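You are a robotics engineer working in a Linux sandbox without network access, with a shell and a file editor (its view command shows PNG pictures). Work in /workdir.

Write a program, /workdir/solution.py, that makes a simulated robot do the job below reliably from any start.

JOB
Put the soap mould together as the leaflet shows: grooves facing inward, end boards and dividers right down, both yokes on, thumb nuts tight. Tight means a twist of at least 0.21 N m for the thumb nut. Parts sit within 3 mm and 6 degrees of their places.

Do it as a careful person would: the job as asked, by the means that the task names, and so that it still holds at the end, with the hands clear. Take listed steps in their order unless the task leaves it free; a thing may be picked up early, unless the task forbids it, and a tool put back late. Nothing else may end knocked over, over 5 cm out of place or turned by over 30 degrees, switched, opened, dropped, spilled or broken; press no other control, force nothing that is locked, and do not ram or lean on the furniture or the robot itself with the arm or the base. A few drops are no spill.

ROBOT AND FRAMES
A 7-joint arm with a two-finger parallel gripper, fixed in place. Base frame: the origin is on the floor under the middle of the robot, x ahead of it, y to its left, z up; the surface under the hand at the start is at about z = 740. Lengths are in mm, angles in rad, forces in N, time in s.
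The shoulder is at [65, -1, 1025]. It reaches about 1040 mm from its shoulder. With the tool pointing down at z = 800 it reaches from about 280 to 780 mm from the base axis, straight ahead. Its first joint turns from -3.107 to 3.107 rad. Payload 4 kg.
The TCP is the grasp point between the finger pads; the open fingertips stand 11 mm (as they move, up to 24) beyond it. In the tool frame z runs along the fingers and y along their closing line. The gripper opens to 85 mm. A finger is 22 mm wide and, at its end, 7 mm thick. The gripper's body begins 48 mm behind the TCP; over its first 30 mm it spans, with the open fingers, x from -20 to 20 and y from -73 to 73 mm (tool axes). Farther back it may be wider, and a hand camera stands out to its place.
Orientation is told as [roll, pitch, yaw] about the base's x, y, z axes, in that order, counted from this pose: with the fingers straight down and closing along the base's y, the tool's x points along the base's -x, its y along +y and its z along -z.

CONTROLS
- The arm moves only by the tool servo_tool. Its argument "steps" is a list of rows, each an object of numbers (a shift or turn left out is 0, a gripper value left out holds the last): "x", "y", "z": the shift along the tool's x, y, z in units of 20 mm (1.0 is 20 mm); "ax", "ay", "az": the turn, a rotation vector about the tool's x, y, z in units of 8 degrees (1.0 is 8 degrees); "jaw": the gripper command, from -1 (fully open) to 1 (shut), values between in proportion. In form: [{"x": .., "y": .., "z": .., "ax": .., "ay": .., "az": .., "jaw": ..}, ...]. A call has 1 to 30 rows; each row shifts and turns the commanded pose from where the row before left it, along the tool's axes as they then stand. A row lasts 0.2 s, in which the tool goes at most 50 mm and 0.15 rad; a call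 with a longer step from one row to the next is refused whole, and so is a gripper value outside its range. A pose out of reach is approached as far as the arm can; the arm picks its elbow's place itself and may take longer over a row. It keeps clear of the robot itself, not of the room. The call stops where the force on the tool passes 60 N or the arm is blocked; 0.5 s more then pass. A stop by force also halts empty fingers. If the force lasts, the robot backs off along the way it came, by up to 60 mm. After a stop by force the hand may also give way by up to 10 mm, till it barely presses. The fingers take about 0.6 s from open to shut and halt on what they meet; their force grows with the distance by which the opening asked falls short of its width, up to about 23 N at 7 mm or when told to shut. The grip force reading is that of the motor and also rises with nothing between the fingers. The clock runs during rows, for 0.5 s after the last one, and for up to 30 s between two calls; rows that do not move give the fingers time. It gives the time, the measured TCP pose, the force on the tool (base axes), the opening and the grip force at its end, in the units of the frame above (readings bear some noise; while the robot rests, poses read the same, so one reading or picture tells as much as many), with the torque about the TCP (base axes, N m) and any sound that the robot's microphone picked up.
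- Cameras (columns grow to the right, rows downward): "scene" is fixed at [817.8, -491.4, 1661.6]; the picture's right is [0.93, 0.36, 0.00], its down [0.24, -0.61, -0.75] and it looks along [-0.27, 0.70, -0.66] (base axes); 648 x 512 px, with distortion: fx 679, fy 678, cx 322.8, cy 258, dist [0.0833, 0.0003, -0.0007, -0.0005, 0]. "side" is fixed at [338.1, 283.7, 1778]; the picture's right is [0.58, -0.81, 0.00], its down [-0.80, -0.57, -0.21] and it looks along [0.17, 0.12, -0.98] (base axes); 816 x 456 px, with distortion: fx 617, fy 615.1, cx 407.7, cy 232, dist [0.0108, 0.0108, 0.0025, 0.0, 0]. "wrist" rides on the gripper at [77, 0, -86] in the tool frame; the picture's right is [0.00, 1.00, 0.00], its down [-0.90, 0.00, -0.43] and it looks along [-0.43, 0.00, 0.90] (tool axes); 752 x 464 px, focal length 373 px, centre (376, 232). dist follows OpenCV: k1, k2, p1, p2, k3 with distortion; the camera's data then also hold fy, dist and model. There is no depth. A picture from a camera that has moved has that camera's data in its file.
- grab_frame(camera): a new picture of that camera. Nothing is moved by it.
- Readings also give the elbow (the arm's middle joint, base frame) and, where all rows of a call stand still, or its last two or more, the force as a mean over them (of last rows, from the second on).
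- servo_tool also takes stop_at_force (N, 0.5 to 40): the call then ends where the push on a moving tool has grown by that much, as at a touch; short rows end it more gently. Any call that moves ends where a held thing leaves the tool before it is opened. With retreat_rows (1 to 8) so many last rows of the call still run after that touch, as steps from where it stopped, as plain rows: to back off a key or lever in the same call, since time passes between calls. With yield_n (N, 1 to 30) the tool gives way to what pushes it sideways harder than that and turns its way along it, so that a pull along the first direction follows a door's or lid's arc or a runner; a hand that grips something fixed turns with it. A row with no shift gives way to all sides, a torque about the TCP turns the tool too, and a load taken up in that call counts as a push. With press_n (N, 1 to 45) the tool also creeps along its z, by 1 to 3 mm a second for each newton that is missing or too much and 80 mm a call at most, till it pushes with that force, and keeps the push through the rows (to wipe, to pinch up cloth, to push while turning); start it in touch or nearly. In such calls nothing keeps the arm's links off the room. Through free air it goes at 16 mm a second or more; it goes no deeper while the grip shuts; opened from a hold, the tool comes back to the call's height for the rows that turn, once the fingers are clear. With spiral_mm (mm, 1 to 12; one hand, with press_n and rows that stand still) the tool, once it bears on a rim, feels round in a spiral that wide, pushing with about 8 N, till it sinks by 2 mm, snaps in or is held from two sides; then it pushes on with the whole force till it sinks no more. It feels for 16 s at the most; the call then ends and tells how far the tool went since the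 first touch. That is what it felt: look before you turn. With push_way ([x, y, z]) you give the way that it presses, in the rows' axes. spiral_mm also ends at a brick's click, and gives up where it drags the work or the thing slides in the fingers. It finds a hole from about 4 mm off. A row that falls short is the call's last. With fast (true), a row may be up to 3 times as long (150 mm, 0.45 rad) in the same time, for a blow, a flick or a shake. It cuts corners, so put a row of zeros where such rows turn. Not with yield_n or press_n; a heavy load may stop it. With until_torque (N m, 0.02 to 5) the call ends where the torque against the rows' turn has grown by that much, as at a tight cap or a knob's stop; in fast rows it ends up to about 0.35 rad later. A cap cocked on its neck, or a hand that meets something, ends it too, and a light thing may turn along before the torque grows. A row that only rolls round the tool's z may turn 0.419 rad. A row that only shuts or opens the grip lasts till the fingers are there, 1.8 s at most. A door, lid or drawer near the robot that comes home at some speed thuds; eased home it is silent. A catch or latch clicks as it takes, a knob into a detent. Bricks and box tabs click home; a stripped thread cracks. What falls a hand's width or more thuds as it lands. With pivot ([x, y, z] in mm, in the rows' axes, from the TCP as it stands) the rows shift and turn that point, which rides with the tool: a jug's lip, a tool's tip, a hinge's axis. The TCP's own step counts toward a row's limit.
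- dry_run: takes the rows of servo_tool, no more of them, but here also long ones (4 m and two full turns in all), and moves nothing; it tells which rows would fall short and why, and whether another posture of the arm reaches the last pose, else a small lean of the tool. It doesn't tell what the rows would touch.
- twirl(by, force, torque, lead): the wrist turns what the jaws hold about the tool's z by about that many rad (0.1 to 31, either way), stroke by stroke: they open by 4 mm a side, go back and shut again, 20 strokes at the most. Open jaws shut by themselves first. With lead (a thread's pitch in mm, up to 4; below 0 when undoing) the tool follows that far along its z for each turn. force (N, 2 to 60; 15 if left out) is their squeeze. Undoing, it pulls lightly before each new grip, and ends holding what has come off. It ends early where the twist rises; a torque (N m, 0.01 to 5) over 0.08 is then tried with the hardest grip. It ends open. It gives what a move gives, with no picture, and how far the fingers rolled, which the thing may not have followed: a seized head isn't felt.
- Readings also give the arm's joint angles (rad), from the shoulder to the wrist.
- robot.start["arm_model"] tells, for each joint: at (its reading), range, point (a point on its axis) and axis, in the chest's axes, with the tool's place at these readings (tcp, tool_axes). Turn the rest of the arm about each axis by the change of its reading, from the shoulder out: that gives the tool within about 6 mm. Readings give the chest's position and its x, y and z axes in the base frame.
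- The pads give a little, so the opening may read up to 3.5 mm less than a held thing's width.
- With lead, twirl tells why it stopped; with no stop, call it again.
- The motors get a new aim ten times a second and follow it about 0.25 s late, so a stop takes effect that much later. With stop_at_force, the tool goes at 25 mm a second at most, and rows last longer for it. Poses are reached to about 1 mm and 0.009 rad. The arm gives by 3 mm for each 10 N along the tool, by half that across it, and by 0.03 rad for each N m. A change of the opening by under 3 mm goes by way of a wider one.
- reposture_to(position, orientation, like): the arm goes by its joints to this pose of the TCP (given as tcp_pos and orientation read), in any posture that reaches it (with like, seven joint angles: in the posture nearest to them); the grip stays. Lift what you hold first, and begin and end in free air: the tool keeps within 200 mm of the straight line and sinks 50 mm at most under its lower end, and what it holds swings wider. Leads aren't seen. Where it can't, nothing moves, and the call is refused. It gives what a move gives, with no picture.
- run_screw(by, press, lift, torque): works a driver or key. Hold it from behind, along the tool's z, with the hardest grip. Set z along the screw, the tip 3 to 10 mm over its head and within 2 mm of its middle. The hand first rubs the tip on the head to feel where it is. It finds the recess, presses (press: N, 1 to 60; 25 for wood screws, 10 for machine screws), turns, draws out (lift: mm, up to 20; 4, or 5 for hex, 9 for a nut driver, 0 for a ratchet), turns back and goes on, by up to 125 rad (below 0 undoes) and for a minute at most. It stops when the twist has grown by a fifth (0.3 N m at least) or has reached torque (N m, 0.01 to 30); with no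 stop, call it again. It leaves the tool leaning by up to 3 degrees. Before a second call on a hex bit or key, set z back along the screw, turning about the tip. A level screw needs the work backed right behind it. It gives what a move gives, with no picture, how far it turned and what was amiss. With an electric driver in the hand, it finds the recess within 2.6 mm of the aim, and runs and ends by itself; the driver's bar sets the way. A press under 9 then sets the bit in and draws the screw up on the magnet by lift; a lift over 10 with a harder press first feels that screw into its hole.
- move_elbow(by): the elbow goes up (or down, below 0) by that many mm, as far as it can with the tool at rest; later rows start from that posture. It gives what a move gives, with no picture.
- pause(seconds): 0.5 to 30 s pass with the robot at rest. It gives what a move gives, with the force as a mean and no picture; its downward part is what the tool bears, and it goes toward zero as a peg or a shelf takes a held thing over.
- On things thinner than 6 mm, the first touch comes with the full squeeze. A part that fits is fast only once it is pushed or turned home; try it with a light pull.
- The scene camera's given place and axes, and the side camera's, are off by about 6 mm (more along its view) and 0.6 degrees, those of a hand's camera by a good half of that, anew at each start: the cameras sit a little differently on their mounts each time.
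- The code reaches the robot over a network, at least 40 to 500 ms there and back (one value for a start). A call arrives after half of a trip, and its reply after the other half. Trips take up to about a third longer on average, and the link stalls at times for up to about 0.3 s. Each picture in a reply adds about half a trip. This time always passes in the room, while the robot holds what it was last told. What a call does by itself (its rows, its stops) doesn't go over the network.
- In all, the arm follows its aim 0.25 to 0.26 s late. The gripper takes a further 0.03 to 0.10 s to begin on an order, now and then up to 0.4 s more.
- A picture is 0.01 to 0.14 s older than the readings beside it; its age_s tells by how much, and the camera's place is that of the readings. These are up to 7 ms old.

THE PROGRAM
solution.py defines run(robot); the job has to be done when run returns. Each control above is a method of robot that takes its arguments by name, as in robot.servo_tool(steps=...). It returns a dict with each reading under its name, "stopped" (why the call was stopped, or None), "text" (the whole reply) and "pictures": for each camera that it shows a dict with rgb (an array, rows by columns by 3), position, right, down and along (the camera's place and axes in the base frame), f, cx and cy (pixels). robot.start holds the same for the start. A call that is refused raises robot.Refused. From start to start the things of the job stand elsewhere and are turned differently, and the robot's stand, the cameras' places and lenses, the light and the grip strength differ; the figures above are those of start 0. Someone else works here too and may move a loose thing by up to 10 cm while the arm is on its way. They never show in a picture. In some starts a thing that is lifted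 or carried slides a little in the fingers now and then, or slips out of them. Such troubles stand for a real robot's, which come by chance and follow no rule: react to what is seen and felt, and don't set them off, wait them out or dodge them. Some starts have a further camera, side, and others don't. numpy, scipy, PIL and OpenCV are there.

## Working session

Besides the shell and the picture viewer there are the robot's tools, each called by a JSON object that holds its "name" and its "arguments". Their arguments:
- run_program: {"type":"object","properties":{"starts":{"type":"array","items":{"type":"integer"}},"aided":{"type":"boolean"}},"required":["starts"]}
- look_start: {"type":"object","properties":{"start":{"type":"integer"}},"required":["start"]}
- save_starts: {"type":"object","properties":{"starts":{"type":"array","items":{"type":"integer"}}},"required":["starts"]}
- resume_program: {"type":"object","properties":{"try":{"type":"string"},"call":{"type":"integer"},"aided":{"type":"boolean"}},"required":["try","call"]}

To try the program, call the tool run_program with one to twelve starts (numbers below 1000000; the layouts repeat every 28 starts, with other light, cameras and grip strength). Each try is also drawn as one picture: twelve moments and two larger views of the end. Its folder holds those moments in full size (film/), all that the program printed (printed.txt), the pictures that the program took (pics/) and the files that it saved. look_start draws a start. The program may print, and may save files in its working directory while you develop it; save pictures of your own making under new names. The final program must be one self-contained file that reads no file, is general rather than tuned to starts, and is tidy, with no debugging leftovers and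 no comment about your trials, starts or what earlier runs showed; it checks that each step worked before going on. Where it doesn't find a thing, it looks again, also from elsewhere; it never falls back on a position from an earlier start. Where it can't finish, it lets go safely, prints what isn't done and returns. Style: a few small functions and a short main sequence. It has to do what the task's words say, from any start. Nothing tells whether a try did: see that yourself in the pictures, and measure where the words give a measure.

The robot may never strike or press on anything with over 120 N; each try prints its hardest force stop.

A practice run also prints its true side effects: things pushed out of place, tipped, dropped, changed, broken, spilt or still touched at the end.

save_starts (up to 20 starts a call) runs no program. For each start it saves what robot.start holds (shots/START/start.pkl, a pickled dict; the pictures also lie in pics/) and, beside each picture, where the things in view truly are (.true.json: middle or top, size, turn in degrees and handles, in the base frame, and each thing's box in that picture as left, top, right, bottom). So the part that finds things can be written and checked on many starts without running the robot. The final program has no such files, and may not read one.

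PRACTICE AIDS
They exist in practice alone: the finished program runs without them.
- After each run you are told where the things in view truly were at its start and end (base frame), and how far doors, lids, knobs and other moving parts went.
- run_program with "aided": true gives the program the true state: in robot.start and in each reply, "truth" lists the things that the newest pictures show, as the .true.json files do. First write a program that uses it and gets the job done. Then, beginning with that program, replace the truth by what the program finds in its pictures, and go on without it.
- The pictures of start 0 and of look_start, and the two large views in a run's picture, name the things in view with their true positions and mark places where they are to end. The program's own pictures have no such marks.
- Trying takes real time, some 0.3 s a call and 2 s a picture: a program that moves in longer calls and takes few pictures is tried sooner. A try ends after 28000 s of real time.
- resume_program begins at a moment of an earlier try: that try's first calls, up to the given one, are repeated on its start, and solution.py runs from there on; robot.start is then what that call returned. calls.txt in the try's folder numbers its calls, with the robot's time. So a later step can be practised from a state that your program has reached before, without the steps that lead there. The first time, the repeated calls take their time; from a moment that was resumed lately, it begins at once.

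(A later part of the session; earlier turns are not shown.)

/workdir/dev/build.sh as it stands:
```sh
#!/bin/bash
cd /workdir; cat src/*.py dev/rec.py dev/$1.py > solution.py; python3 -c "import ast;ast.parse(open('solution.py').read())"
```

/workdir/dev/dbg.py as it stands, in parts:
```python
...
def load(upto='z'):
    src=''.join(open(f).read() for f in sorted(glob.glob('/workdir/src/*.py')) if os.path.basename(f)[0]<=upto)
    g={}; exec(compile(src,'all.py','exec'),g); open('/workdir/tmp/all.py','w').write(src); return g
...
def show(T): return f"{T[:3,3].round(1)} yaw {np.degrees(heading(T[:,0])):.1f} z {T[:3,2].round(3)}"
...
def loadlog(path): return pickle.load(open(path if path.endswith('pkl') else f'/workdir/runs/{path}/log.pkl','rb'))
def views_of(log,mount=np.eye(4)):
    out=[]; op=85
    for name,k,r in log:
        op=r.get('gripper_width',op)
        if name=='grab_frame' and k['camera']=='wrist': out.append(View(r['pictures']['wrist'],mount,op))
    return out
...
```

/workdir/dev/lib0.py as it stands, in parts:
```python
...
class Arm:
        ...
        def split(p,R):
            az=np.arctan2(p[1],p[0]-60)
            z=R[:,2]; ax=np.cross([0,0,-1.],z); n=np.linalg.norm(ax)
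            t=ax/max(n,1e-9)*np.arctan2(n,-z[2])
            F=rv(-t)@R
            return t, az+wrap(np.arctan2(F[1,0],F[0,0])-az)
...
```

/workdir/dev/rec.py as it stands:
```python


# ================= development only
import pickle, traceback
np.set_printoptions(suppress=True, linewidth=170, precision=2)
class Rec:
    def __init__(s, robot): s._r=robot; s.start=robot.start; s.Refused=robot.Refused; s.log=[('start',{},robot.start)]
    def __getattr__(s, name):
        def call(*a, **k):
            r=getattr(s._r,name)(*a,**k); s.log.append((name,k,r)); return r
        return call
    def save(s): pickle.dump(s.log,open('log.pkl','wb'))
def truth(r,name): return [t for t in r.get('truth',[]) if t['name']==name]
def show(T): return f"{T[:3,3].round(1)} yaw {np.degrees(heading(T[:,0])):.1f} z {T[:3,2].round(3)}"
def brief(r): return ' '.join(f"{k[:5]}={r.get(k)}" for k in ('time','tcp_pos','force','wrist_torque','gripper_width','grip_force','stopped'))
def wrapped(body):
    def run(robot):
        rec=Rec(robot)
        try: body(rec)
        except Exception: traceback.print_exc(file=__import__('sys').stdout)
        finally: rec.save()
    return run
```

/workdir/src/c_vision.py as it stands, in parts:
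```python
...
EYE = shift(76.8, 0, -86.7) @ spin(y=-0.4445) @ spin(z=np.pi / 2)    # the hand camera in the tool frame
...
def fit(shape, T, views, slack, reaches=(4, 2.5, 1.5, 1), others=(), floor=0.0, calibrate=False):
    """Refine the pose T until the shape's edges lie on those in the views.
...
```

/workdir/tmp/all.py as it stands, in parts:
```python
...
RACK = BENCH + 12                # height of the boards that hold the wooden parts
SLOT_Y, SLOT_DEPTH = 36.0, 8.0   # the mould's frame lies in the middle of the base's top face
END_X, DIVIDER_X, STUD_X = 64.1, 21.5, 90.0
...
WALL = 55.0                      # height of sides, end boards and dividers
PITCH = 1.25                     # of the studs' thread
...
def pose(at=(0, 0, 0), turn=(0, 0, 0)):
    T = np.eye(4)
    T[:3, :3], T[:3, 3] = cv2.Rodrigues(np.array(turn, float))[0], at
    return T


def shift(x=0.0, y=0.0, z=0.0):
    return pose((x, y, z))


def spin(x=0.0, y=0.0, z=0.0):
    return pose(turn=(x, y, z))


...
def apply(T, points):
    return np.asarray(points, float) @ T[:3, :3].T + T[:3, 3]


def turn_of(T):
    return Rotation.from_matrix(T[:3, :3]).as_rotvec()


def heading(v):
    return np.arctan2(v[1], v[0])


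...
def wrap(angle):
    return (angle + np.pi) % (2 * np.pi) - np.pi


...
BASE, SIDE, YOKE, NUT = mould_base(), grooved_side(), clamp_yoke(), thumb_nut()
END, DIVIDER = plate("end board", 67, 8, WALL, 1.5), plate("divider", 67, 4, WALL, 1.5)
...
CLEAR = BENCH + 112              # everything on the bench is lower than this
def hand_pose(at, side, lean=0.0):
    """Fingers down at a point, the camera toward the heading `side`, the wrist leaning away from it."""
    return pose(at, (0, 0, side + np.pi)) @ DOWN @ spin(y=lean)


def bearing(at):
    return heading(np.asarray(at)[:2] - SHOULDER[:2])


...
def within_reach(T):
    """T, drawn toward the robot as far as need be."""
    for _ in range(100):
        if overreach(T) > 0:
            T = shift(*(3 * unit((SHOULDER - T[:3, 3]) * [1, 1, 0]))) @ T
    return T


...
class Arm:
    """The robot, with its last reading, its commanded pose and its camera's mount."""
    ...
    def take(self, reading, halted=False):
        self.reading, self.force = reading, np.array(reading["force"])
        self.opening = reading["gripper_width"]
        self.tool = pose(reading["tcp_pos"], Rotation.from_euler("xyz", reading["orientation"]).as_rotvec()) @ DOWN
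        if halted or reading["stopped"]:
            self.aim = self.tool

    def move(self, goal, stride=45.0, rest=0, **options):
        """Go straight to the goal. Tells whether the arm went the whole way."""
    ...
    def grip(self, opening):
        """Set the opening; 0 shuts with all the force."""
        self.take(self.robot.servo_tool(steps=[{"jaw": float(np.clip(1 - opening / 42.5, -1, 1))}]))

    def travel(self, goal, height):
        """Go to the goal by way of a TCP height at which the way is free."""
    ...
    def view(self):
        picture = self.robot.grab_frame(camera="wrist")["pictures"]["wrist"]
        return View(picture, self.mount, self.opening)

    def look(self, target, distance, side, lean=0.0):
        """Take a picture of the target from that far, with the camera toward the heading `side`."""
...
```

```bash
cd /workdir; cat dev/ex4.py dev/t3.py dev/mont.py tmp/lay.py; python3 -c "
import pickle
log=pickle.load(open('runs/006_start3/log.pkl','rb'))
r=log[0][2]
for t in r['truth']: print(t)
print(r.keys())
"
```

```text
@wrapped
def run(robot):
    a=Arm(robot)
    eb=truth(robot.start,'end board')+truth(robot.start,'divider'); yaw=np.radians(round(eb[0]['yaw']/45)*45)
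    S=np.mean([t['centre'] for t in truth(robot.start,'grooved side')],0); D=np.mean([t['centre'] for t in eb],0)
    B=pose((S+D)/2*[1,1,0]+[0,0,770],(0,0,yaw))@shift(12,-35,0); out=yaw+np.pi/2
    def L(*x):
        v=a.look(*x); print(a.reading['joint angles'],a.reading['elbow'],(a.tool-a.aim)[:3,3],a.reading['time'])
    L(B[:3,3],330,out,0.3)
    L(B[:3,3],240,out-1.57,0.)
    L(B[:3,3],240,out,0.)
    L(B[:3,3],240,out+1.57,0.)
    L(apply(B,[-290,-30,0]),330,out,0.35)
    L(apply(B,[-290,-30,0]),300,out+1.0,0.1)
    L(S+[0,0,25],190,out+1.57,0.3)
    L(S+[0,0,25],190,out,0.)
    L(apply(B,[265,-30,0]),330,out,0.35)
    L(apply(B,[265,-30,0]),280,out-1.0,0.1)
    L(D+[0,0,25],190,out-1.57,0.3)
    L(D+[0,0,25],190,out,0.)
from dbg import *
cal={}
for s in (1,3,7,8,9,11,12,17,20,23,24,27):
    log=loadlog(f'006_start{s}'); V=views_of(log); tr=truths(log)
    b=[t for t in tr if t['name']=='mould base'][0]
    t=time.time()
    c=outline_search(V[0],np.array(b['centre'][:2]+[770.])+[20,-15,0],150,oblong(-125,125,-65,65,0),np.radians(np.arange(0,180,1.5)),2,2.)
    T,sc=fit(BASE,c[0],V[:4],[10,10,1,1e-4,1e-4,.05],(12,8,5,3,2,1,1),calibrate=True)
    m=inv(V[1].given)@V[1].camera; cal[s]=(m,T)
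    print(s,round(time.time()-t,2),b['centre'],c[0][:2,3],show(T),round(sc,2),m[:3,3],turn_of(m)*100,np.round(colour_of(V[0],apply(T,np.mgrid[-100:100:20,-50:51:20,0:1].reshape(3,-1).T)),2))
pickle.dump(cal,open('/workdir/tmp/cal.pkl','wb'))
import sys,cv2,numpy as np
def mont(files,out,cols=2,scale=1.0,gain=1.0):
    ims=[]
    for f in files:
        im=cv2.imread(f) if isinstance(f,str) else f
        im=np.clip(im*gain,0,255).astype(np.uint8)
        if scale!=1: im=cv2.resize(im,None,fx=scale,fy=scale,interpolation=cv2.INTER_CUBIC if scale>1 else cv2.INTER_AREA)
        if isinstance(f,str): cv2.putText(im,f.split('/')[-1][:-4],(5,15),0,.5,(0,255,255),1)
        ims.append(im)
    h=max(i.shape[0] for i in ims); w=max(i.shape[1] for i in ims)
    ims=[cv2.copyMakeBorder(i,0,h-i.shape[0],0,w-i.shape[1],0) for i in ims]
    while len(ims)%cols: ims.append(np.zeros_like(ims[0]))
    cv2.imwrite(out,np.vstack([np.hstack(ims[i:i+cols]) for i in range(0,len(ims),cols)]))
if __name__=='__main__':
    mont(sys.argv[5:],sys.argv[1],int(sys.argv[2]),float(sys.argv[3]),float(sys.argv[4]))
import json,pickle,numpy as np
def truth(s):
    seen={}
    for c in ['scene','side','wrist']:
        try: t=json.load(open(f'/workdir/shots/{s}/pics/000_{c}.true.json'))
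        except: continue
        for x in t['things']:
            seen[(x['name'],tuple(x['centre']))]=x
    return [seen[k] for k in sorted(seen)]
if __name__=='__main__':
  for s in range(28):
    T=truth(s)
    eb=[x for x in T if x['name']=='end board']; dv=[x for x in T if x['name']=='divider']
    mb=[x for x in T if x['name']=='mould base']
    c=np.mean([x['centre'] for x in eb+dv],0)
    yaw=round(eb[0]['yaw']/45)*45
    a=np.radians(yaw); R=np.array([[np.cos(a),np.sin(a)],[-np.sin(a),np.cos(a)]])
    print('==',s,'yaw',yaw,'base',mb and (R@np.array(mb[0]['centre'][:2])).round(),'div',(R@c[:2]).round(),eb[0]['yaw']-yaw, [( (R@np.array(x['centre'][:2])).round(),(x['yaw']-yaw+180)%360-180) for x in T if x['name']=='grooved side'])
    for x in T:
        if x['name'] in('clamp yoke','thumb nut'):
            print('    ',x['name'],(R@np.array(x['centre'][:2])).round(),x['centre'][2],'yaw',(x['yaw']-yaw+180)%360-180,'tilt',x['tilt'],x['foot_top_z'])
{'name': 'grooved side', 'centre': [700.0, -171.0, 771.0], 'size': [210.0, 12.0, 55.0], 'yaw': -136.0, 'tilt': 0, 'foot_top_z': [744.0, 799.0]}
{'name': 'end board', 'centre': [340.0, -520.0, 771.0], 'size': [67.0, 8.0, 55.0], 'yaw': -135.0, 'tilt': 0, 'foot_top_z': [744.0, 799.0]}
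{'name': 'divider', 'centre': [269.0, -590.0, 771.0], 'size': [67.0, 4.0, 55.0], 'yaw': -135.0, 'tilt': 0, 'foot_top_z': [744.0, 799.0]}
{'name': 'clamp yoke', 'centre': [726.0, -32.0, 753.0], 'size': [104.0, 22.0, 17.0], 'yaw': 177.0, 'tilt': 0, 'foot_top_z': [745.0, 762.0]}
{'name': 'grooved side', 'centre': [738.0, -211.0, 771.0], 'size': [210.0, 12.0, 55.0], 'yaw': 44.0, 'tilt': 0, 'foot_top_z': [744.0, 799.0]}
{'name': 'end board', 'centre': [379.0, -559.0, 771.0], 'size': [67.0, 8.0, 55.0], 'yaw': -135.0, 'tilt': 0, 'foot_top_z': [744.0, 799.0]}
{'name': 'divider', 'centre': [308.0, -629.0, 771.0], 'size': [67.0, 4.0, 55.0], 'yaw': -135.0, 'tilt': 0, 'foot_top_z': [744.0, 799.0]}
{'name': 'clamp yoke', 'centre': [588.0, -154.0, 760.0], 'size': [104.0, 22.0, 17.0], 'yaw': -125.0, 'tilt': 0, 'foot_top_z': [752.0, 769.0]}
{'name': 'thumb nut', 'centre': [301.0, -426.0, 759.0], 'size': [30.0, 29.0, 15.0], 'yaw': -3.0, 'tilt': 0, 'foot_top_z': [752.0, 767.0]}
{'name': 'thumb nut', 'centre': [223.0, -520.0, 759.0], 'size': [30.0, 29.0, 15.0], 'yaw': -144.0, 'tilt': 0, 'foot_top_z': [752.0, 767.0]}
{'name': 'mould base', 'centre': [482.0, -357.0, 791.0], 'size': [250.0, 130.0, 102.0], 'yaw': -135.0, 'tilt': 0, 'foot_top_z': [740.0, 842.0]}
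{'name': 'dividers board', 'centre': [305.0, -555.0, 746.0], 'size': [200.0, 200.0, 12.0], 'yaw': -135.0, 'tilt': 0, 'foot_top_z': [740.0, 752.0]}
{'name': 'mould leaflet', 'centre': [697.0, -579.0, 873.0], 'size': [420.0, 193.0, 265.0], 'yaw': -134.0, 'tilt': 0, 'foot_top_z': [740.0, 1005.0]}
dict_keys(['stopped', 'text', 'time', 'tcp_pos', 'orientation', 'force', 'wrist_torque', 'gripper_width', 'grip_force', 'joint angles', 'elbow', 'chest position', 'chest axes', 'truth', 'pictures', 'arm_model'])
```

View /workdir/start0/pics/000_scene.png

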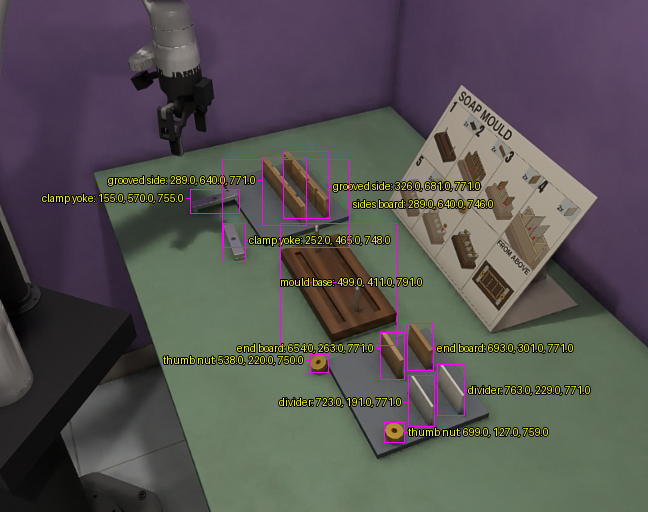

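```bash
cd /workdir; cat > dev/ex5.py <<'EOF'
LOG=open('notes.txt','w')
def note(*a): print(*a,file=LOG,flush=True)
def tpose(t): return pose(t['centre'],(0,0,np.radians(t['yaw'])))@shift(z=t['size'][2]/2)
def settle(a,goal):
    for _ in range(4):
        e=inv(a.tool)@goal
        note('   settle',e[:3,3],turn_of(e)*100)
        if norm(e[:3,3])<0.3 and norm(turn_of(e))<0.005: return
        a.move(a.aim@e,rest=1)
def pick(a,shape,T,depth,side,op):
    G=hand_pose((0,0,24-depth),side)
    a.travel(shift(z=60)@T@G,CLEAR+30); a.grip(op)
    v=a.view(); T1,sc=fit(shape,T,[v],[3,3,.5,.005,.005,.03],(8,5,3,2,1),floor=RACK+1)
    note('pick',shape.name,show(T),'->',show(T1),sc); T=T1
    a.move(T@G,stride=20,rest=1); note('  at',brief(a.reading))
    a.grip(0); note('  grip',brief(a.reading))
    held=inv(a.tool)@T
    a.move(shift(z=20)@a.aim,stride=10); note('  up',brief(a.reading))
    a.move(shift(z=CLEAR+shape.size[2]-T[2,3]-20)@a.aim)
    return held
def inhand(a,shape,held):
    v=a.view()
    H=held.copy(); H[1,3]=0
    T1,sc=fit(shape,a.tool@H,[v],[3,.5,3,.005,.05,.005],(8,5,3,2,1))
    h=inv(a.tool)@T1; note('  inhand',held[:3,3],'->',h[:3,3],turn_of(inv(held)@h)*100,round(sc,2))
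    return h
def place(a,shape,held,seat,entry,op):
    a.travel(shift(z=entry+15)@seat@inv(held),a.aim[2,3])
    held=inhand(a,shape,held)
    g=shift(z=entry+3)@seat@inv(held); a.move(g,stride=10,rest=1); settle(a,g)
    f0=a.force
    ok=a.move(shift(z=-entry-9)@a.aim,stride=4,stop_at_force=4)
    note('  down',brief(a.reading),'rel',(inv(seat)@a.tool@held)[:3,3],a.force-f0)
    a.view()
    a.grip(op); note('  open',brief(a.reading))
    a.move(shift(z=60)@a.aim,stride=20,rest=1)
    v=a.view(); T1,sc=fit(shape,seat,[v],[2,2,3,.02,.02,.02],(8,5,3,2,1),floor=771)
    note('  result',(inv(seat)@T1)[:3,3],turn_of(inv(seat)@T1)*100,sc,[ (t['centre'],t['yaw'],t['tilt']) for t in truth(a.robot.log[-1][2],shape.name)])
    return T1
@wrapped
def run(robot):
    a=Arm(robot); S=robot.start
    b=truth(S,'mould base')[0]; B=pose(b['centre'][:2]+[770],(0,0,np.radians(b['yaw']))); out=heading(B[:,1])
    V=[a.look(B[:3,3],330,out,.3)]+[a.look(B[:3,3],240,out+s) for s in (1.57,0,-1.57)]
    B,sc=fit(BASE,B,V,[10,10,1,1e-4,1e-4,.05],(12,8,5,3,2,1,1),calibrate=True); a.mount=inv(V[1].given)@V[1].camera
    note('base',show(B),sc,b)
    for t in truth(S,'grooved side'):
        T=tpose(t); near=T[:3,1]@B[:3,1]>0
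        seat=B@spin(z=0 if near else np.pi)@shift(0,-SLOT_Y,WALL-SLOT_DEPTH)
        held=pick(a,SIDE,T,28,np.pi if near else 0,30)
        place(a,SIDE,held,seat,SLOT_DEPTH,24)
    for shape,x in ((END,END_X),(DIVIDER,DIVIDER_X)):
        for t,s in zip(truth(S,shape.name),(-1,1)):
            T=tpose(t); side=0 if abs(wrap(heading(T[:,0])-bearing(T[:3,3])))<1.57 else np.pi
            seat=B@shift(s*x,0,WALL)@spin(z=np.pi/2+side)
            held=pick(a,shape,T,14,side,26)
            place(a,shape,held,seat,WALL-SLOT_DEPTH,shape.size[1]+7)
    for s in (1.57,0,-1.57): a.look(B[:3,3]+[0,0,40],200,out+s,.2)
EOF
bash dev/build.sh ex5
```

```text
(no output)
```

{"name": "run_program", "arguments": {"starts": [3], "aided": true}}

```text
start 3: the program ran to its end; ended at 216 s after 140 calls; force stops 0; side effects: none; picture: runs/007_start3/film.png
truly, at the start (base frame, mm): grooved side middle [700.0, -171.0, 771.0], turned -136.0 degrees; end board middle [340.0, -520.0, 771.0], turned -135.0 degrees; divider middle [269.0, -590.0, 771.0], turned -135.0 degrees; clamp yoke middle [726.0, -32.0, 753.0], turned 177.0 degrees; grooved side middle [738.0, -211.0, 771.0], turned 44.0 degrees; end board middle [379.0, -559.0, 771.0], turned -135.0 degrees; divider middle [308.0, -629.0, 771.0], turned -135.0 degrees; clamp yoke middle [588.0, -154.0, 760.0], turned -125.0 degrees; thumb nut middle [301.0, -426.0, 759.0], turned -3.0 degrees; thumb nut middle [223.0, -520.0, 759.0], turned -144.0 degrees; mould base middle [482.0, -357.0, 791.0], turned -135.0 degrees; dividers board middle [305.0, -555.0, 746.0], turned -135.0 degrees; mould leaflet middle [697.0, -579.0, 873.0], turned -134.0 degrees
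truly, at the end (base frame, mm): grooved side middle [456.0, -331.0, 790.0], turned -135.0 degrees; end board middle [527.0, -312.0, 797.0], turned -45.0 degrees; divider middle [496.0, -341.0, 797.0], turned -45.0 degrees; clamp yoke middle [726.0, -31.0, 753.0], turned 177.0 degrees; grooved side middle [507.0, -382.0, 790.0], turned 45.0 degrees; end board middle [436.0, -402.0, 797.0], turned -45.0 degrees; divider middle [466.0, -371.0, 797.0], turned -45.0 degrees; clamp yoke middle [588.0, -154.0, 760.0], turned -124.0 degrees; thumb nut middle [302.0, -426.0, 759.0], turned -3.0 degrees; thumb nut middle [224.0, -520.0, 759.0], turned -144.0 degrees; mould base middle [482.0, -357.0, 791.0], turned -135.0 degrees; sides board middle [700.0, -171.0, 746.0], turned -136.0 degrees; mould leaflet middle [697.0, -579.0, 873.0], turned -134.0 degrees; dividers board middle [305.0, -555.0, 746.0], turned -135.0 degrees
```

```bash
cd /workdir; cut -c1-230 runs/007_start3/notes.txt; ls runs/007_start3/pics | grep png | tr '\n' ' '
```

```text
base [ 481.6 -356.5  769.8] yaw -135.0 z [ 0. -0.  1.] 0.8544784249604994 {'name': 'mould base', 'centre': [482.0, -357.0, 791.0], 'size': [250.0, 130.0, 102.0], 'yaw': -135.0, 'tilt': 0, 'foot_top_z': [740.0, 842.0]}
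pick grooved side [ 700.  -171.   798.5] yaw -136.0 z [0. 0. 1.] -> [ 700.2 -171.   798.5] yaw -136.2 z [-0.  0.  1.] 0.8063211667822142
  at time=28.2 tcp_p=[699.5, -170.8, 794.9] force=[0.4, -0.4, 0.3] wrist=[0.02, 0.01, -0.03] gripp=29.7 grip_=0.0 stopp=None
  grip time=29.4 tcp_p=[699.7, -170.9, 795.2] force=[-0.2, -0.1, 0.2] wrist=[-0.02, 0.0, 0.01] gripp=12.1 grip_=40.6 stopp=None
  up time=31.2 tcp_p=[700.2, -169.9, 815.1] force=[0.3, -0.6, -0.7] wrist=[0.0, -0.01, -0.05] gripp=12.1 grip_=39.7 stopp=None
  inhand [ 0.3   0.4  -3.31] -> [ 0.25 -0.31 -3.24] [-0.02  0.11  0.18] 0.69
   settle [-0.16  0.07  0.55] [-0.44  0.14 -0.08]
   settle [ 0.33 -0.56 -0.45] [ 0.86 -0.06 -0.08]
   settle [0.33 0.85 0.15] [-0.44  0.04 -0.08]
   settle [-0.59  0.22  0.05] [-0.44  0.04 -0.08]
  down time=44.8 tcp_p=[457.3, -331.4, 821.0] force=[-0.5, -0.3, 0.9] wrist=[-0.01, 0.06, 0.01] gripp=12.1 grip_=40.0 stopp=stopped in row 5: the force on the tool changed by as much as was asked; the commanded pose now lies on th
  open time=45.9 tcp_p=[456.3, -331.5, 821.1] force=[0.6, -0.5, 0.0] wrist=[-0.03, 0.02, 0.02] gripp=24.0 grip_=0.1 stopp=None
  result [-0.01  0.21 -0.45] [0.33 0.1  0.01] 0.777694265612454 [([456.0, -331.0, 790.0], -135.0, 0), ([738.0, -211.0, 771.0], 44.0, 0)]
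pick grooved side [ 738.  -211.   798.5] yaw 44.0 z [0. 0. 1.] -> [ 737.8 -210.6  798.4] yaw 43.8 z [-0. -0.  1.] 0.7620874176270398
  at time=56.1 tcp_p=[736.7, -212.9, 795.8] force=[0.3, 0.4, -0.4] wrist=[-0.03, 0.02, 0.01] gripp=29.9 grip_=0.0 stopp=None
  grip time=57.8 tcp_p=[736.8, -212.8, 795.9] force=[0.7, 0.0, 0.3] wrist=[0.04, -0.02, 0.02] gripp=12.0 grip_=39.7 stopp=None
  up time=59.6 tcp_p=[737.5, -211.8, 816.4] force=[-0.2, 0.3, -1.8] wrist=[0.0, -0.03, 0.01] gripp=12.0 grip_=39.8 stopp=None
  inhand [ 2.29 -0.92 -2.53] -> [ 3.02 -0.28 -0.43] [-0.04  0.14 -0.4 ] 0.65
   settle [ 1.48 -0.88 -0.34] [-0.34  0.29 -0.71]
   settle [ 0.77 -0.16  0.66] [ 0.26 -0.4   0.1 ]
   settle [-0.64  1.39  0.45] [ 0.26 -0.4   0.1 ]
   settle [ 0.5  -0.31 -0.44] [-0.34  0.3   0.19]
  down time=72.7 tcp_p=[505.7, -383.8, 817.3] force=[0.2, -1.1, -0.1] wrist=[-0.03, 0.0, -0.06] gripp=12.0 grip_=39.6 stopp=stopped in row 7: the force on the tool changed by as much as was asked; the commanded pose now lies on th
  open time=74.4 tcp_p=[506.6, -383.8, 816.9] force=[-0.8, 0.0, 0.1] wrist=[-0.01, -0.01, 0.0] gripp=23.8 grip_=0.0 stopp=None
  result [ 0.44  0.45 -0.26] [ 1.02 -0.18  0.01] 0.7317681227853197 [([456.0, -331.0, 790.0], -135.0, 0), ([507.0, -382.0, 790.0], 45.0, 0)]
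pick end board [ 340.  -520.   798.5] yaw -135.0 z [0. 0. 1.] -> [ 339.9 -519.6  798.4] yaw -134.8 z [ 0. -0.  1.] 0.8389000733213591
  at time=87.2 tcp_p=[341.1, -519.6, 807.7] force=[0.8, 0.2, -0.2] wrist=[-0.02, 0.0, 0.03] gripp=26.0 grip_=0.1 stopp=None
  grip time=88.4 tcp_p=[341.1, -519.6, 807.8] force=[-0.4, 0.9, 0.2] wrist=[0.02, -0.01, -0.02] gripp=7.9 grip_=39.7 stopp=None
  up time=90.2 tcp_p=[340.1, -519.9, 827.9] force=[0.3, -0.8, 0.8] wrist=[0.01, -0.01, -0.01] gripp=7.9 grip_=40.2 stopp=None
  inhand [0.91 0.89 9.4 ] -> [ 1.26 -0.06  8.52] [-0.2  -2.13  0.12] 0.72
   settle [-0.36 -1.45 -1.4 ] [-1.    0.11  0.04]
   settle [-0.    0.41  1.17] [ 0.4  -0.09 -0.06]
   settle [ 0.03  0.48 -0.23] [ 0.4   0.11 -0.06]
   settle [ 0.48 -0.36  1.06] [-0.3  -0.39 -0.06]
  down time=106.5 tcp_p=[526.9, -310.3, 834.6] force=[-0.4, -2.2, 1.0] wrist=[-0.08, 0.0, -0.03] gripp=7.9 grip_=40.1 stopp=stopped in row 17: the force on the tool changed by as much as was asked; the commanded pose now lies on t
  open time=107.6 tcp_p=[527.0, -309.9, 834.6] force=[-1.4, -1.7, 1.0] wrist=[0.01, -0.01, -0.01] gripp=14.2 grip_=0.0 stopp=None
  result [0.94 1.06 2.39] [-0.11 -0.21  0.34] 0.5132353117572541 [([528.0, -311.0, 797.0], -45.0, 0), ([379.0, -559.0, 771.0], -135.0, 0)]
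pick end board [ 379.  -559.   798.5] yaw -135.0 z [0. 0. 1.] -> [ 379.  -558.4  798.4] yaw -134.9 z [ 0. -0.  1.] 0.8159496198697108
  at time=118.0 tcp_p=[379.8, -557.3, 808.1] force=[-0.7, 0.4, 1.2] wrist=[0.03, 0.01, 0.01] gripp=25.5 grip_=0.1 stopp=None
  grip time=119.2 tcp_p=[379.8, -557.5, 808.4] force=[-0.4, 0.0, 0.5] wrist=[0.01, 0.0, -0.02] gripp=8.2 grip_=39.7 stopp=None
  up time=121.0 tcp_p=[379.9, -558.9, 827.8] force=[-0.5, 0.9, -0.8] wrist=[0.03, 0.01, 0.02] gripp=8.2 grip_=39.6 stopp=None
  inhand [ 1.21 -0.05 10.02] -> [ 1.31 -0.13  9.71] [ 0.45 -1.59 -0.07] 0.63
   settle [-0.01  0.42 -0.61] [-0.4  -0.14  0.22]
   settle [ 0.23 -0.36  0.88] [0.3  0.16 0.22]
   settle [ 0.3  -0.43  0.68] [0.3  0.36 0.23]
   settle [-0.85 -0.29 -0.3 ] [-0.4  -0.14  0.22]
  down time=137.3 tcp_p=[436.2, -401.1, 834.9] force=[-0.5, -0.4, 1.3] wrist=[0.01, 0.01, 0.0] gripp=8.2 grip_=39.6 stopp=stopped in row 18: the force on the tool changed by as much as was asked; the commanded pose now lies on the
  open time=138.5 tcp_p=[436.2, -401.1, 834.8] force=[-0.1, 0.0, 0.8] wrist=[0.0, -0.01, -0.01] gripp=14.9 grip_=0.0 stopp=None
  result [0.51 0.3  1.59] [ 0.36 -0.34 -0.2 ] 0.5149114846371345 [([528.0, -311.0, 797.0], -45.0, 0), ([437.0, -402.0, 797.0], -45.0, 0)]
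pick divider [ 269.  -590.   798.5] yaw -135.0 z [0. 0. 1.] -> [ 269.3 -590.6  798.6] yaw -135.0 z [ 0. -0.  1.] 0.8849405543779627
  at time=150.1 tcp_p=[267.7, -591.4, 807.1] force=[-0.4, 0.0, -0.5] wrist=[0.0, 0.01, -0.02] gripp=25.7 grip_=0.2 stopp=None
  grip time=151.1 tcp_p=[267.8, -591.5, 807.3] force=[0.1, -0.1, 0.1] wrist=[0.04, 0.04, 0.01] gripp=4.1 grip_=35.9 stopp=None
  up time=152.9 tcp_p=[269.2, -589.9, 827.5] force=[0.2, -0.3, -0.4] wrist=[-0.02, 0.0, 0.02] gripp=4.1 grip_=35.5 stopp=None
  inhand [-1.72 -0.45  8.69] -> [-1.45  0.02  7.42] [ 0.16 -0.22 -0.05] 0.7
   settle [ 1.02  0.06 -2.1 ] [0.31 0.04 0.41]
   settle [-0.53  0.47  0.1 ] [ 0.41  0.04 -0.49]
   settle [ 0.11 -0.44  1.  ] [-0.89  0.04  0.41]
   settle [-0.1  0.9  0.3] [ 0.21  0.04 -0.29]
  down time=169.0 tcp_p=[496.9, -343.0, 833.3] force=[0.9, 0.0, 0.9] wrist=[0.0, -0.04, 0.01] gripp=4.1 grip_=35.4 stopp=stopped in row 17: the force on the tool changed by as much as was asked; the commanded pose now lies on the 
  open time=170.4 tcp_p=[496.9, -343.0, 833.3] force=[-0.2, 0.0, -0.7] wrist=[-0.01, 0.0, -0.02] gripp=10.7 grip_=0.1 stopp=None
  result [-0.44 -1.02  0.73] [-1.4  -1.21 -0.12] 0.6157254438192674 [([496.0, -342.0, 797.0], -45.0, 0), ([309.0, -629.0, 771.0], -135.0, 0)]
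pick divider [ 308.  -629.   798.5] yaw -135.0 z [0. 0. 1.] -> [ 308.1 -629.1  798.6] yaw -134.9 z [ 0. -0.  1.] 0.8893126065693392
  at time=180.7 tcp_p=[309.3, -628.3, 808.0] force=[0.2, 0.2, 0.0] wrist=[0.01, -0.04, -0.01] gripp=25.9 grip_=0.2 stopp=None
  grip time=181.9 tcp_p=[309.3, -628.3, 808.2] force=[-0.1, 0.9, 0.6] wrist=[0.01, 0.04, 0.04] gripp=4.0 grip_=36.1 stopp=None
  up time=183.7 tcp_p=[308.4, -630.5, 830.0] force=[0.3, 0.4, -0.8] wrist=[0.0, -0.03, 0.04] gripp=4.0 grip_=35.7 stopp=None
  inhand [1.43 0.27 9.63] -> [ 2.08 -0.45  6.2 ] [0.1  1.14 0.52] 0.76
   settle [-1.45 -0.61 -0.08] [ 0.01 -0.12  0.72]
   settle [-0.19 -0.6   1.24] [ 0.02 -0.12 -0.18]
   settle [ 0.18  0.88 -0.66] [ 0.02 -0.12 -0.18]
   settle [ 0.25 -0.46 -0.66] [ 0.02 -0.12 -0.18]
  down time=199.9 tcp_p=[464.8, -370.4, 834.7] force=[0.0, 0.0, 0.6] wrist=[0.02, 0.01, -0.02] gripp=4.0 grip_=35.6 stopp=stopped in row 17: the force on the tool changed by as much as was asked; the commanded pose now lies on the
  open time=201.1 tcp_p=[464.9, -370.0, 834.8] force=[0.2, 0.7, -0.3] wrist=[0.01, 0.03, 0.02] gripp=10.7 grip_=0.0 stopp=None
  result [-0.31  0.1   0.74] [-1.11 -1.36  0.39] 0.6249814521789644 [([496.0, -341.0, 797.0], -45.0, 0), ([466.0, -371.0, 797.0], -45.0, 0)]
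000_scene.png 000_side.png 000_wrist.png 003_wrist.png 005_wrist.png 008_wrist.png 010_wrist.png 015_wrist.png 024_wrist.png 032_wrist.png 036_wrist.png 041_wrist.png 050_wrist.png 058_wrist.png 062_wrist.png 067_wrist.png 076_wrist.png 084_wrist.png 088_wrist.png 093_wrist.png 101_wrist.png 110_wrist.png 113_wrist.png 118_wrist.png 126_wrist.png 134_wrist.png 138_wrist.png 142_wrist.png 150_wrist.png 158_wrist.png 162_wrist.png 164_wrist.png 166_wrist.png 169_wrist.png 
```

```bash
cd /workdir; P=runs/007_start3/pics; python3 dev/mont.py tmp/m.png 2 1.0 1.3 $P/024_wrist.png $P/076_wrist.png $P/084_wrist.png $P/150_wrist.png $P/164_wrist.png $P/166_wrist.png; python3 -c "
import pickle
log=pickle.load(open('runs/007_start3/log.pkl','rb'))
print([r['stopped'] for n,k,r in log if r['stopped']][0])
print([r['text'] for n,k,r in log if r['stopped']][0])
for t in log[-1][2]['truth']: print(t)
"
```

```text
stopped in row 5: the force on the tool changed by as much as was asked; the commanded pose now lies on the row's line, as far along as the tool got
time: 44.8
tcp_pos: [457.3, -331.4, 821.0]
orientation: [0.011, -0.002, -2.349]
force: [-0.5, -0.3, 0.9]
wrist_torque: [-0.01, 0.06, 0.01]
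gripper_width: 12.1
grip_force: 40.0
joint angles: [-1.1, 0.855, -0.71, 1.553, 0.646, 0.967, 0.981]
elbow: [196.6, -282.1, 1303.2]
joints allow a turn about the tool's z of: [5.411, -2.443]
chest position: [-0.1, -0.1, 1024.8]
chest axes: [[1.0, 0.0, 0.0], [0.0, 1.0, 0.0], [0.0, 0.0, 1.0]]
stopped in row 5: the force on the tool changed by as much as was asked; the commanded pose now lies on the row's line, as far along as the tool got
{'name': 'grooved side', 'centre': [456.0, -331.0, 790.0], 'size': [210.0, 12.0, 55.0], 'yaw': -135.0, 'tilt': 0, 'foot_top_z': [762.0, 817.0]}
{'name': 'end board', 'centre': [527.0, -312.0, 797.0], 'size': [67.0, 8.0, 55.0], 'yaw': -45.0, 'tilt': 0, 'foot_top_z': [770.0, 825.0]}
{'name': 'divider', 'centre': [496.0, -341.0, 797.0], 'size': [67.0, 4.0, 55.0], 'yaw': -45.0, 'tilt': 0, 'foot_top_z': [770.0, 825.0]}
{'name': 'clamp yoke', 'centre': [726.0, -31.0, 753.0], 'size': [104.0, 22.0, 17.0], 'yaw': 177.0, 'tilt': 0, 'foot_top_z': [745.0, 762.0]}
{'name': 'grooved side', 'centre': [507.0, -382.0, 790.0], 'size': [210.0, 12.0, 55.0], 'yaw': 45.0, 'tilt': 0, 'foot_top_z': [762.0, 817.0]}
{'name': 'end board', 'centre': [436.0, -402.0, 797.0], 'size': [67.0, 8.0, 55.0], 'yaw': -45.0, 'tilt': 0, 'foot_top_z': [770.0, 825.0]}
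{'name': 'divider', 'centre': [466.0, -371.0, 797.0], 'size': [67.0, 4.0, 55.0], 'yaw': -45.0, 'tilt': 0, 'foot_top_z': [770.0, 825.0]}
{'name': 'clamp yoke', 'centre': [588.0, -154.0, 760.0], 'size': [104.0, 22.0, 17.0], 'yaw': -124.0, 'tilt': 0, 'foot_top_z': [752.0, 769.0]}
{'name': 'thumb nut', 'centre': [302.0, -426.0, 759.0], 'size': [30.0, 29.0, 15.0], 'yaw': -3.0, 'tilt': 0, 'foot_top_z': [752.0, 767.0]}
{'name': 'thumb nut', 'centre': [224.0, -520.0, 759.0], 'size': [30.0, 29.0, 15.0], 'yaw': -144.0, 'tilt': 0, 'foot_top_z': [752.0, 767.0]}
{'name': 'mould base', 'centre': [482.0, -357.0, 791.0], 'size': [250.0, 130.0, 102.0], 'yaw': -135.0, 'tilt': 0, 'foot_top_z': [740.0, 842.0]}
{'name': 'sides board', 'centre': [700.0, -171.0, 746.0], 'size': [250.0, 200.0, 12.0], 'yaw': -136.0, 'tilt': 0, 'foot_top_z': [740.0, 752.0]}
{'name': 'mould leaflet', 'centre': [697.0, -579.0, 873.0], 'size': [420.0, 193.0, 265.0], 'yaw': -134.0, 'tilt': 0, 'foot_top_z': [740.0, 1005.0]}
{'name': 'dividers board', 'centre': [305.0, -555.0, 746.0], 'size': [200.0, 200.0, 12.0], 'yaw': -135.0, 'tilt': 0, 'foot_top_z': [740.0, 752.0]}
```

View /workdir/tmp/m.png

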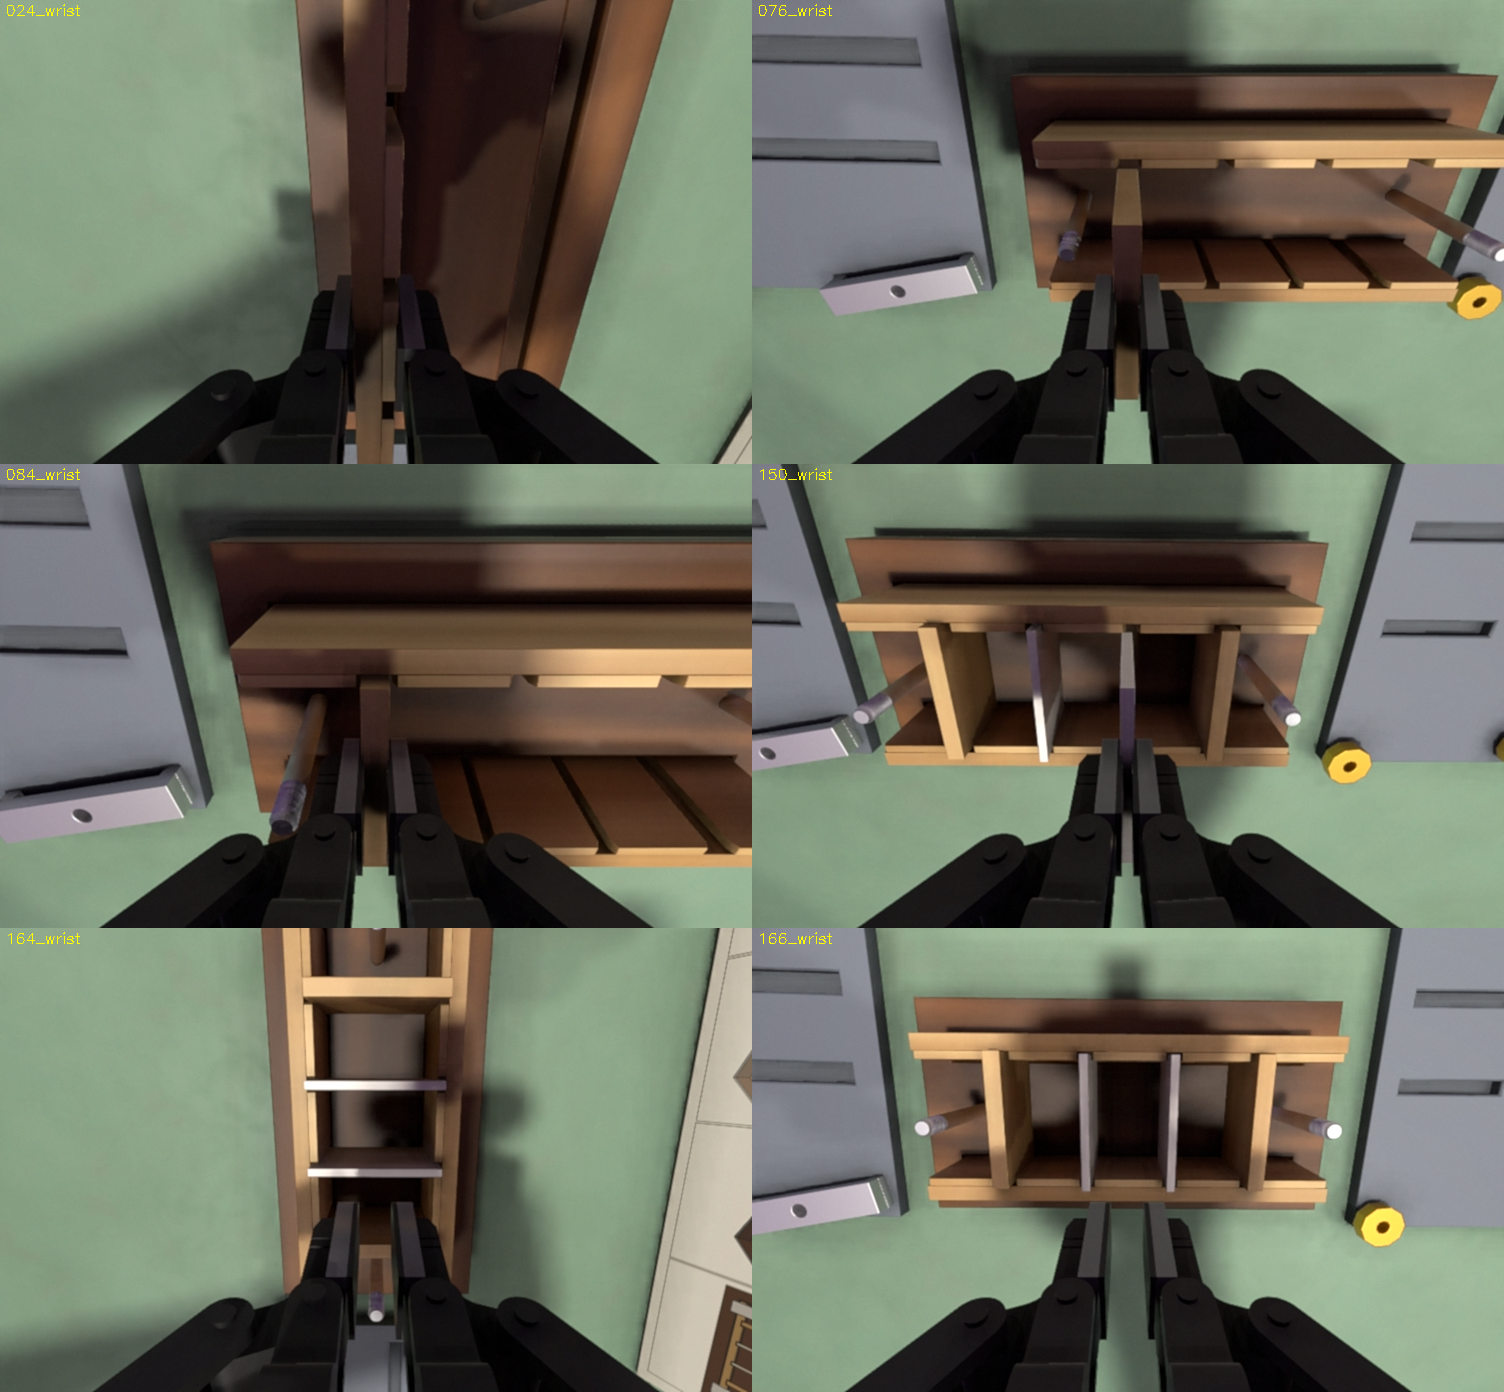

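View /workdir/tmp/leaf.png

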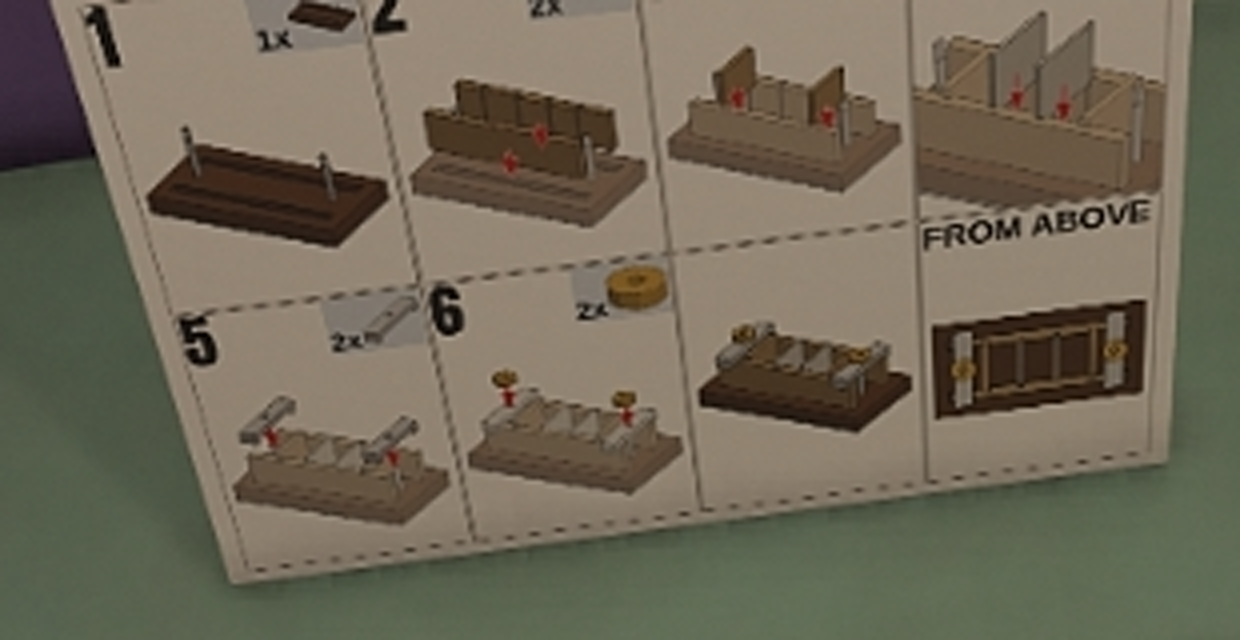

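View /workdir/runs/007_start3/film.png

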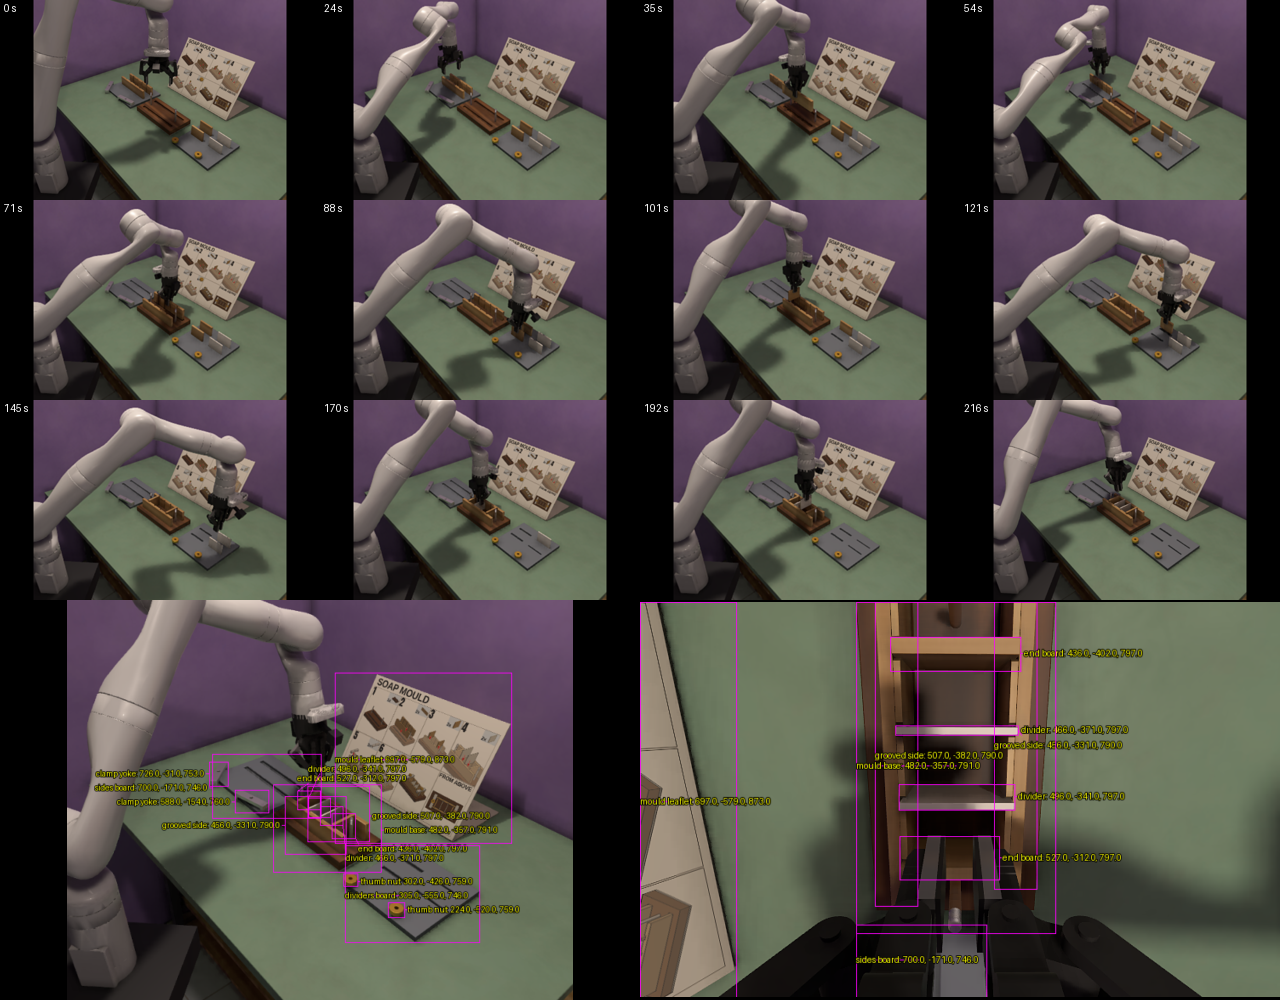

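```bash
cd /workdir; tail -3 runs/007_start3/calls.txt | cut -c1-200; cd dev; python3 - <<'EOF'
from dbg import *
log=loadlog('007_start3'); V=views_of(log)[:4]
B,sc=fit(BASE,pose((482,-357,770),(0,0,np.radians(-135))),V,[10,10,1,1e-4,1e-4,.05],(12,8,5,3,2,1,1),calibrate=True); m=inv(V[1].given)@V[1].camera
head=open('ex5.py').read().split('@wrapped')[0]
open('ex6.py','w').write(head+f"B=np.array({B.tolist()})\nM=np.array({m.tolist()})\n"+'''
@wrapped
def run(robot):
    a=Arm(robot); a.mount=M; out=heading(B[:,1])
    for u in (-110,0,110):
        c=apply(B,[u,290,110]); T=hand_pose((0,0,0),out,0.0)@spin(y=1.2)
        T=shift(*(c-apply(T@EYE,[0,0,150])))@T
        a.travel(within_reach(T),980); a.view()
    a.move(hand_pose(B[:3,3]+[0,0,200],out))
    for (x,y,z,yaw),s in zip(((726,-31.5,761.5,177),(588,-154,769,-124.5)),(-1,1)):
        T=pose((x,y,z),(0,0,np.radians(yaw))); side=0 if abs(wrap(heading(T[:,0])-bearing(T[:3,3])))<1.57 else np.pi
        seat=B@shift(s*STUD_X,0,57)@spin(z=np.pi/2+side)
        held=pick(a,YOKE,T,8,side,40)
        place(a,YOKE,held,seat,25,27)
    for (x,y,z,yaw),s in zip(((302,-426,767,-3),(224,-520,767,-144)),(-1,1)):
        T=pose((x,y,z),(0,0,np.radians(yaw))); side=np.round(wrap(bearing(T[:3,3])-heading(T[:,0]))/(np.pi/5))*np.pi/5
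        held=pick(a,NUT,T,9,side,46)
        seat=B@shift(s*STUD_X,0,72+15)@spin(z=np.pi/2-side)
        a.travel(shift(z=15)@seat@inv(held),a.aim[2,3]); held=inhand(a,NUT,held)
        g=shift(z=3)@seat@inv(held); a.move(g,stride=10,rest=1); settle(a,g)
        a.move(shift(z=-20)@a.aim,stride=4,stop_at_force=4)
        note('  down',brief(a.reading),'rel',(inv(seat)@a.tool@held)[:3,3]); a.view()
        for i in range(5):
            r=robot.twirl(by=25.,lead=PITCH,torque=0.26); a.take(r,True)
            note('twirl',r['text'],[k for k in r]); a.view(); note(truth(robot.log[-1][2],'thumb nut'))
            if r['stopped'] or 'twist' in r['text']: break
        a.move(shift(z=60)@a.aim,stride=20,rest=1); a.view()
''')
EOF
cd ..; bash dev/build.sh ex6
```

```text
138 211.9 s grab_frame
139 216.1 s servo_tool
140 216.2 s grab_frame
```

{"name": "resume_program", "arguments": {"try": "007_start3", "call": 139, "aided": true}}

```text
start 3: the program ran to its end; ended at 700 s after 103 calls; force stops 0; side effects: none; picture: runs/008_start3/film.png
truly, at the start (base frame, mm): grooved side middle [700.0, -171.0, 771.0], turned -136.0 degrees; end board middle [340.0, -520.0, 771.0], turned -135.0 degrees; divider middle [269.0, -590.0, 771.0], turned -135.0 degrees; clamp yoke middle [726.0, -32.0, 753.0], turned 177.0 degrees; grooved side middle [738.0, -211.0, 771.0], turned 44.0 degrees; end board middle [379.0, -559.0, 771.0], turned -135.0 degrees; divider middle [308.0, -629.0, 771.0], turned -135.0 degrees; clamp yoke middle [588.0, -154.0, 760.0], turned -125.0 degrees; thumb nut middle [301.0, -426.0, 759.0], turned -3.0 degrees; thumb nut middle [223.0, -520.0, 759.0], turned -144.0 degrees; mould base middle [482.0, -357.0, 791.0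], turned -135.0 degrees; dividers board middle [305.0, -555.0, 746.0], turned -135.0 degrees; mould leaflet middle [697.0, -579.0, 873.0], turned -134.0 degrees
truly, at the end (base frame, mm): grooved side middle [456.0, -332.0, 790.0], turned -135.0 degrees; end board middle [340.0, -520.0, 771.0], turned -135.0 degrees; divider middle [269.0, -590.0, 771.0], turned -135.0 degrees; clamp yoke middle [726.0, -33.0, 753.0], turned 177.0 degrees; grooved side middle [739.0, -210.0, 771.0], turned 44.0 degrees; end board middle [379.0, -559.0, 771.0], turned -135.0 degrees; divider middle [308.0, -629.0, 771.0], turned -135.0 degrees; clamp yoke middle [418.0, -420.0, 814.0], turned 135.0 degrees; thumb nut middle [545.0, -293.0, 834.0], turned 27.0 degrees; thumb nut middle [418.0, -421.0, 834.0], turned -116.0 degrees; mould base middle [482.0, -357.0, 791.0], turned -135.0 degrees; dividers board middle [305.0, -555.0, 746.0], turned -135.0 degrees; mould leaflet middle [697.0, -579.0, 873.0], turned -134.0 degrees; sides board middle [700.0, -171.0, 746.0], turned -136.0 degrees
```

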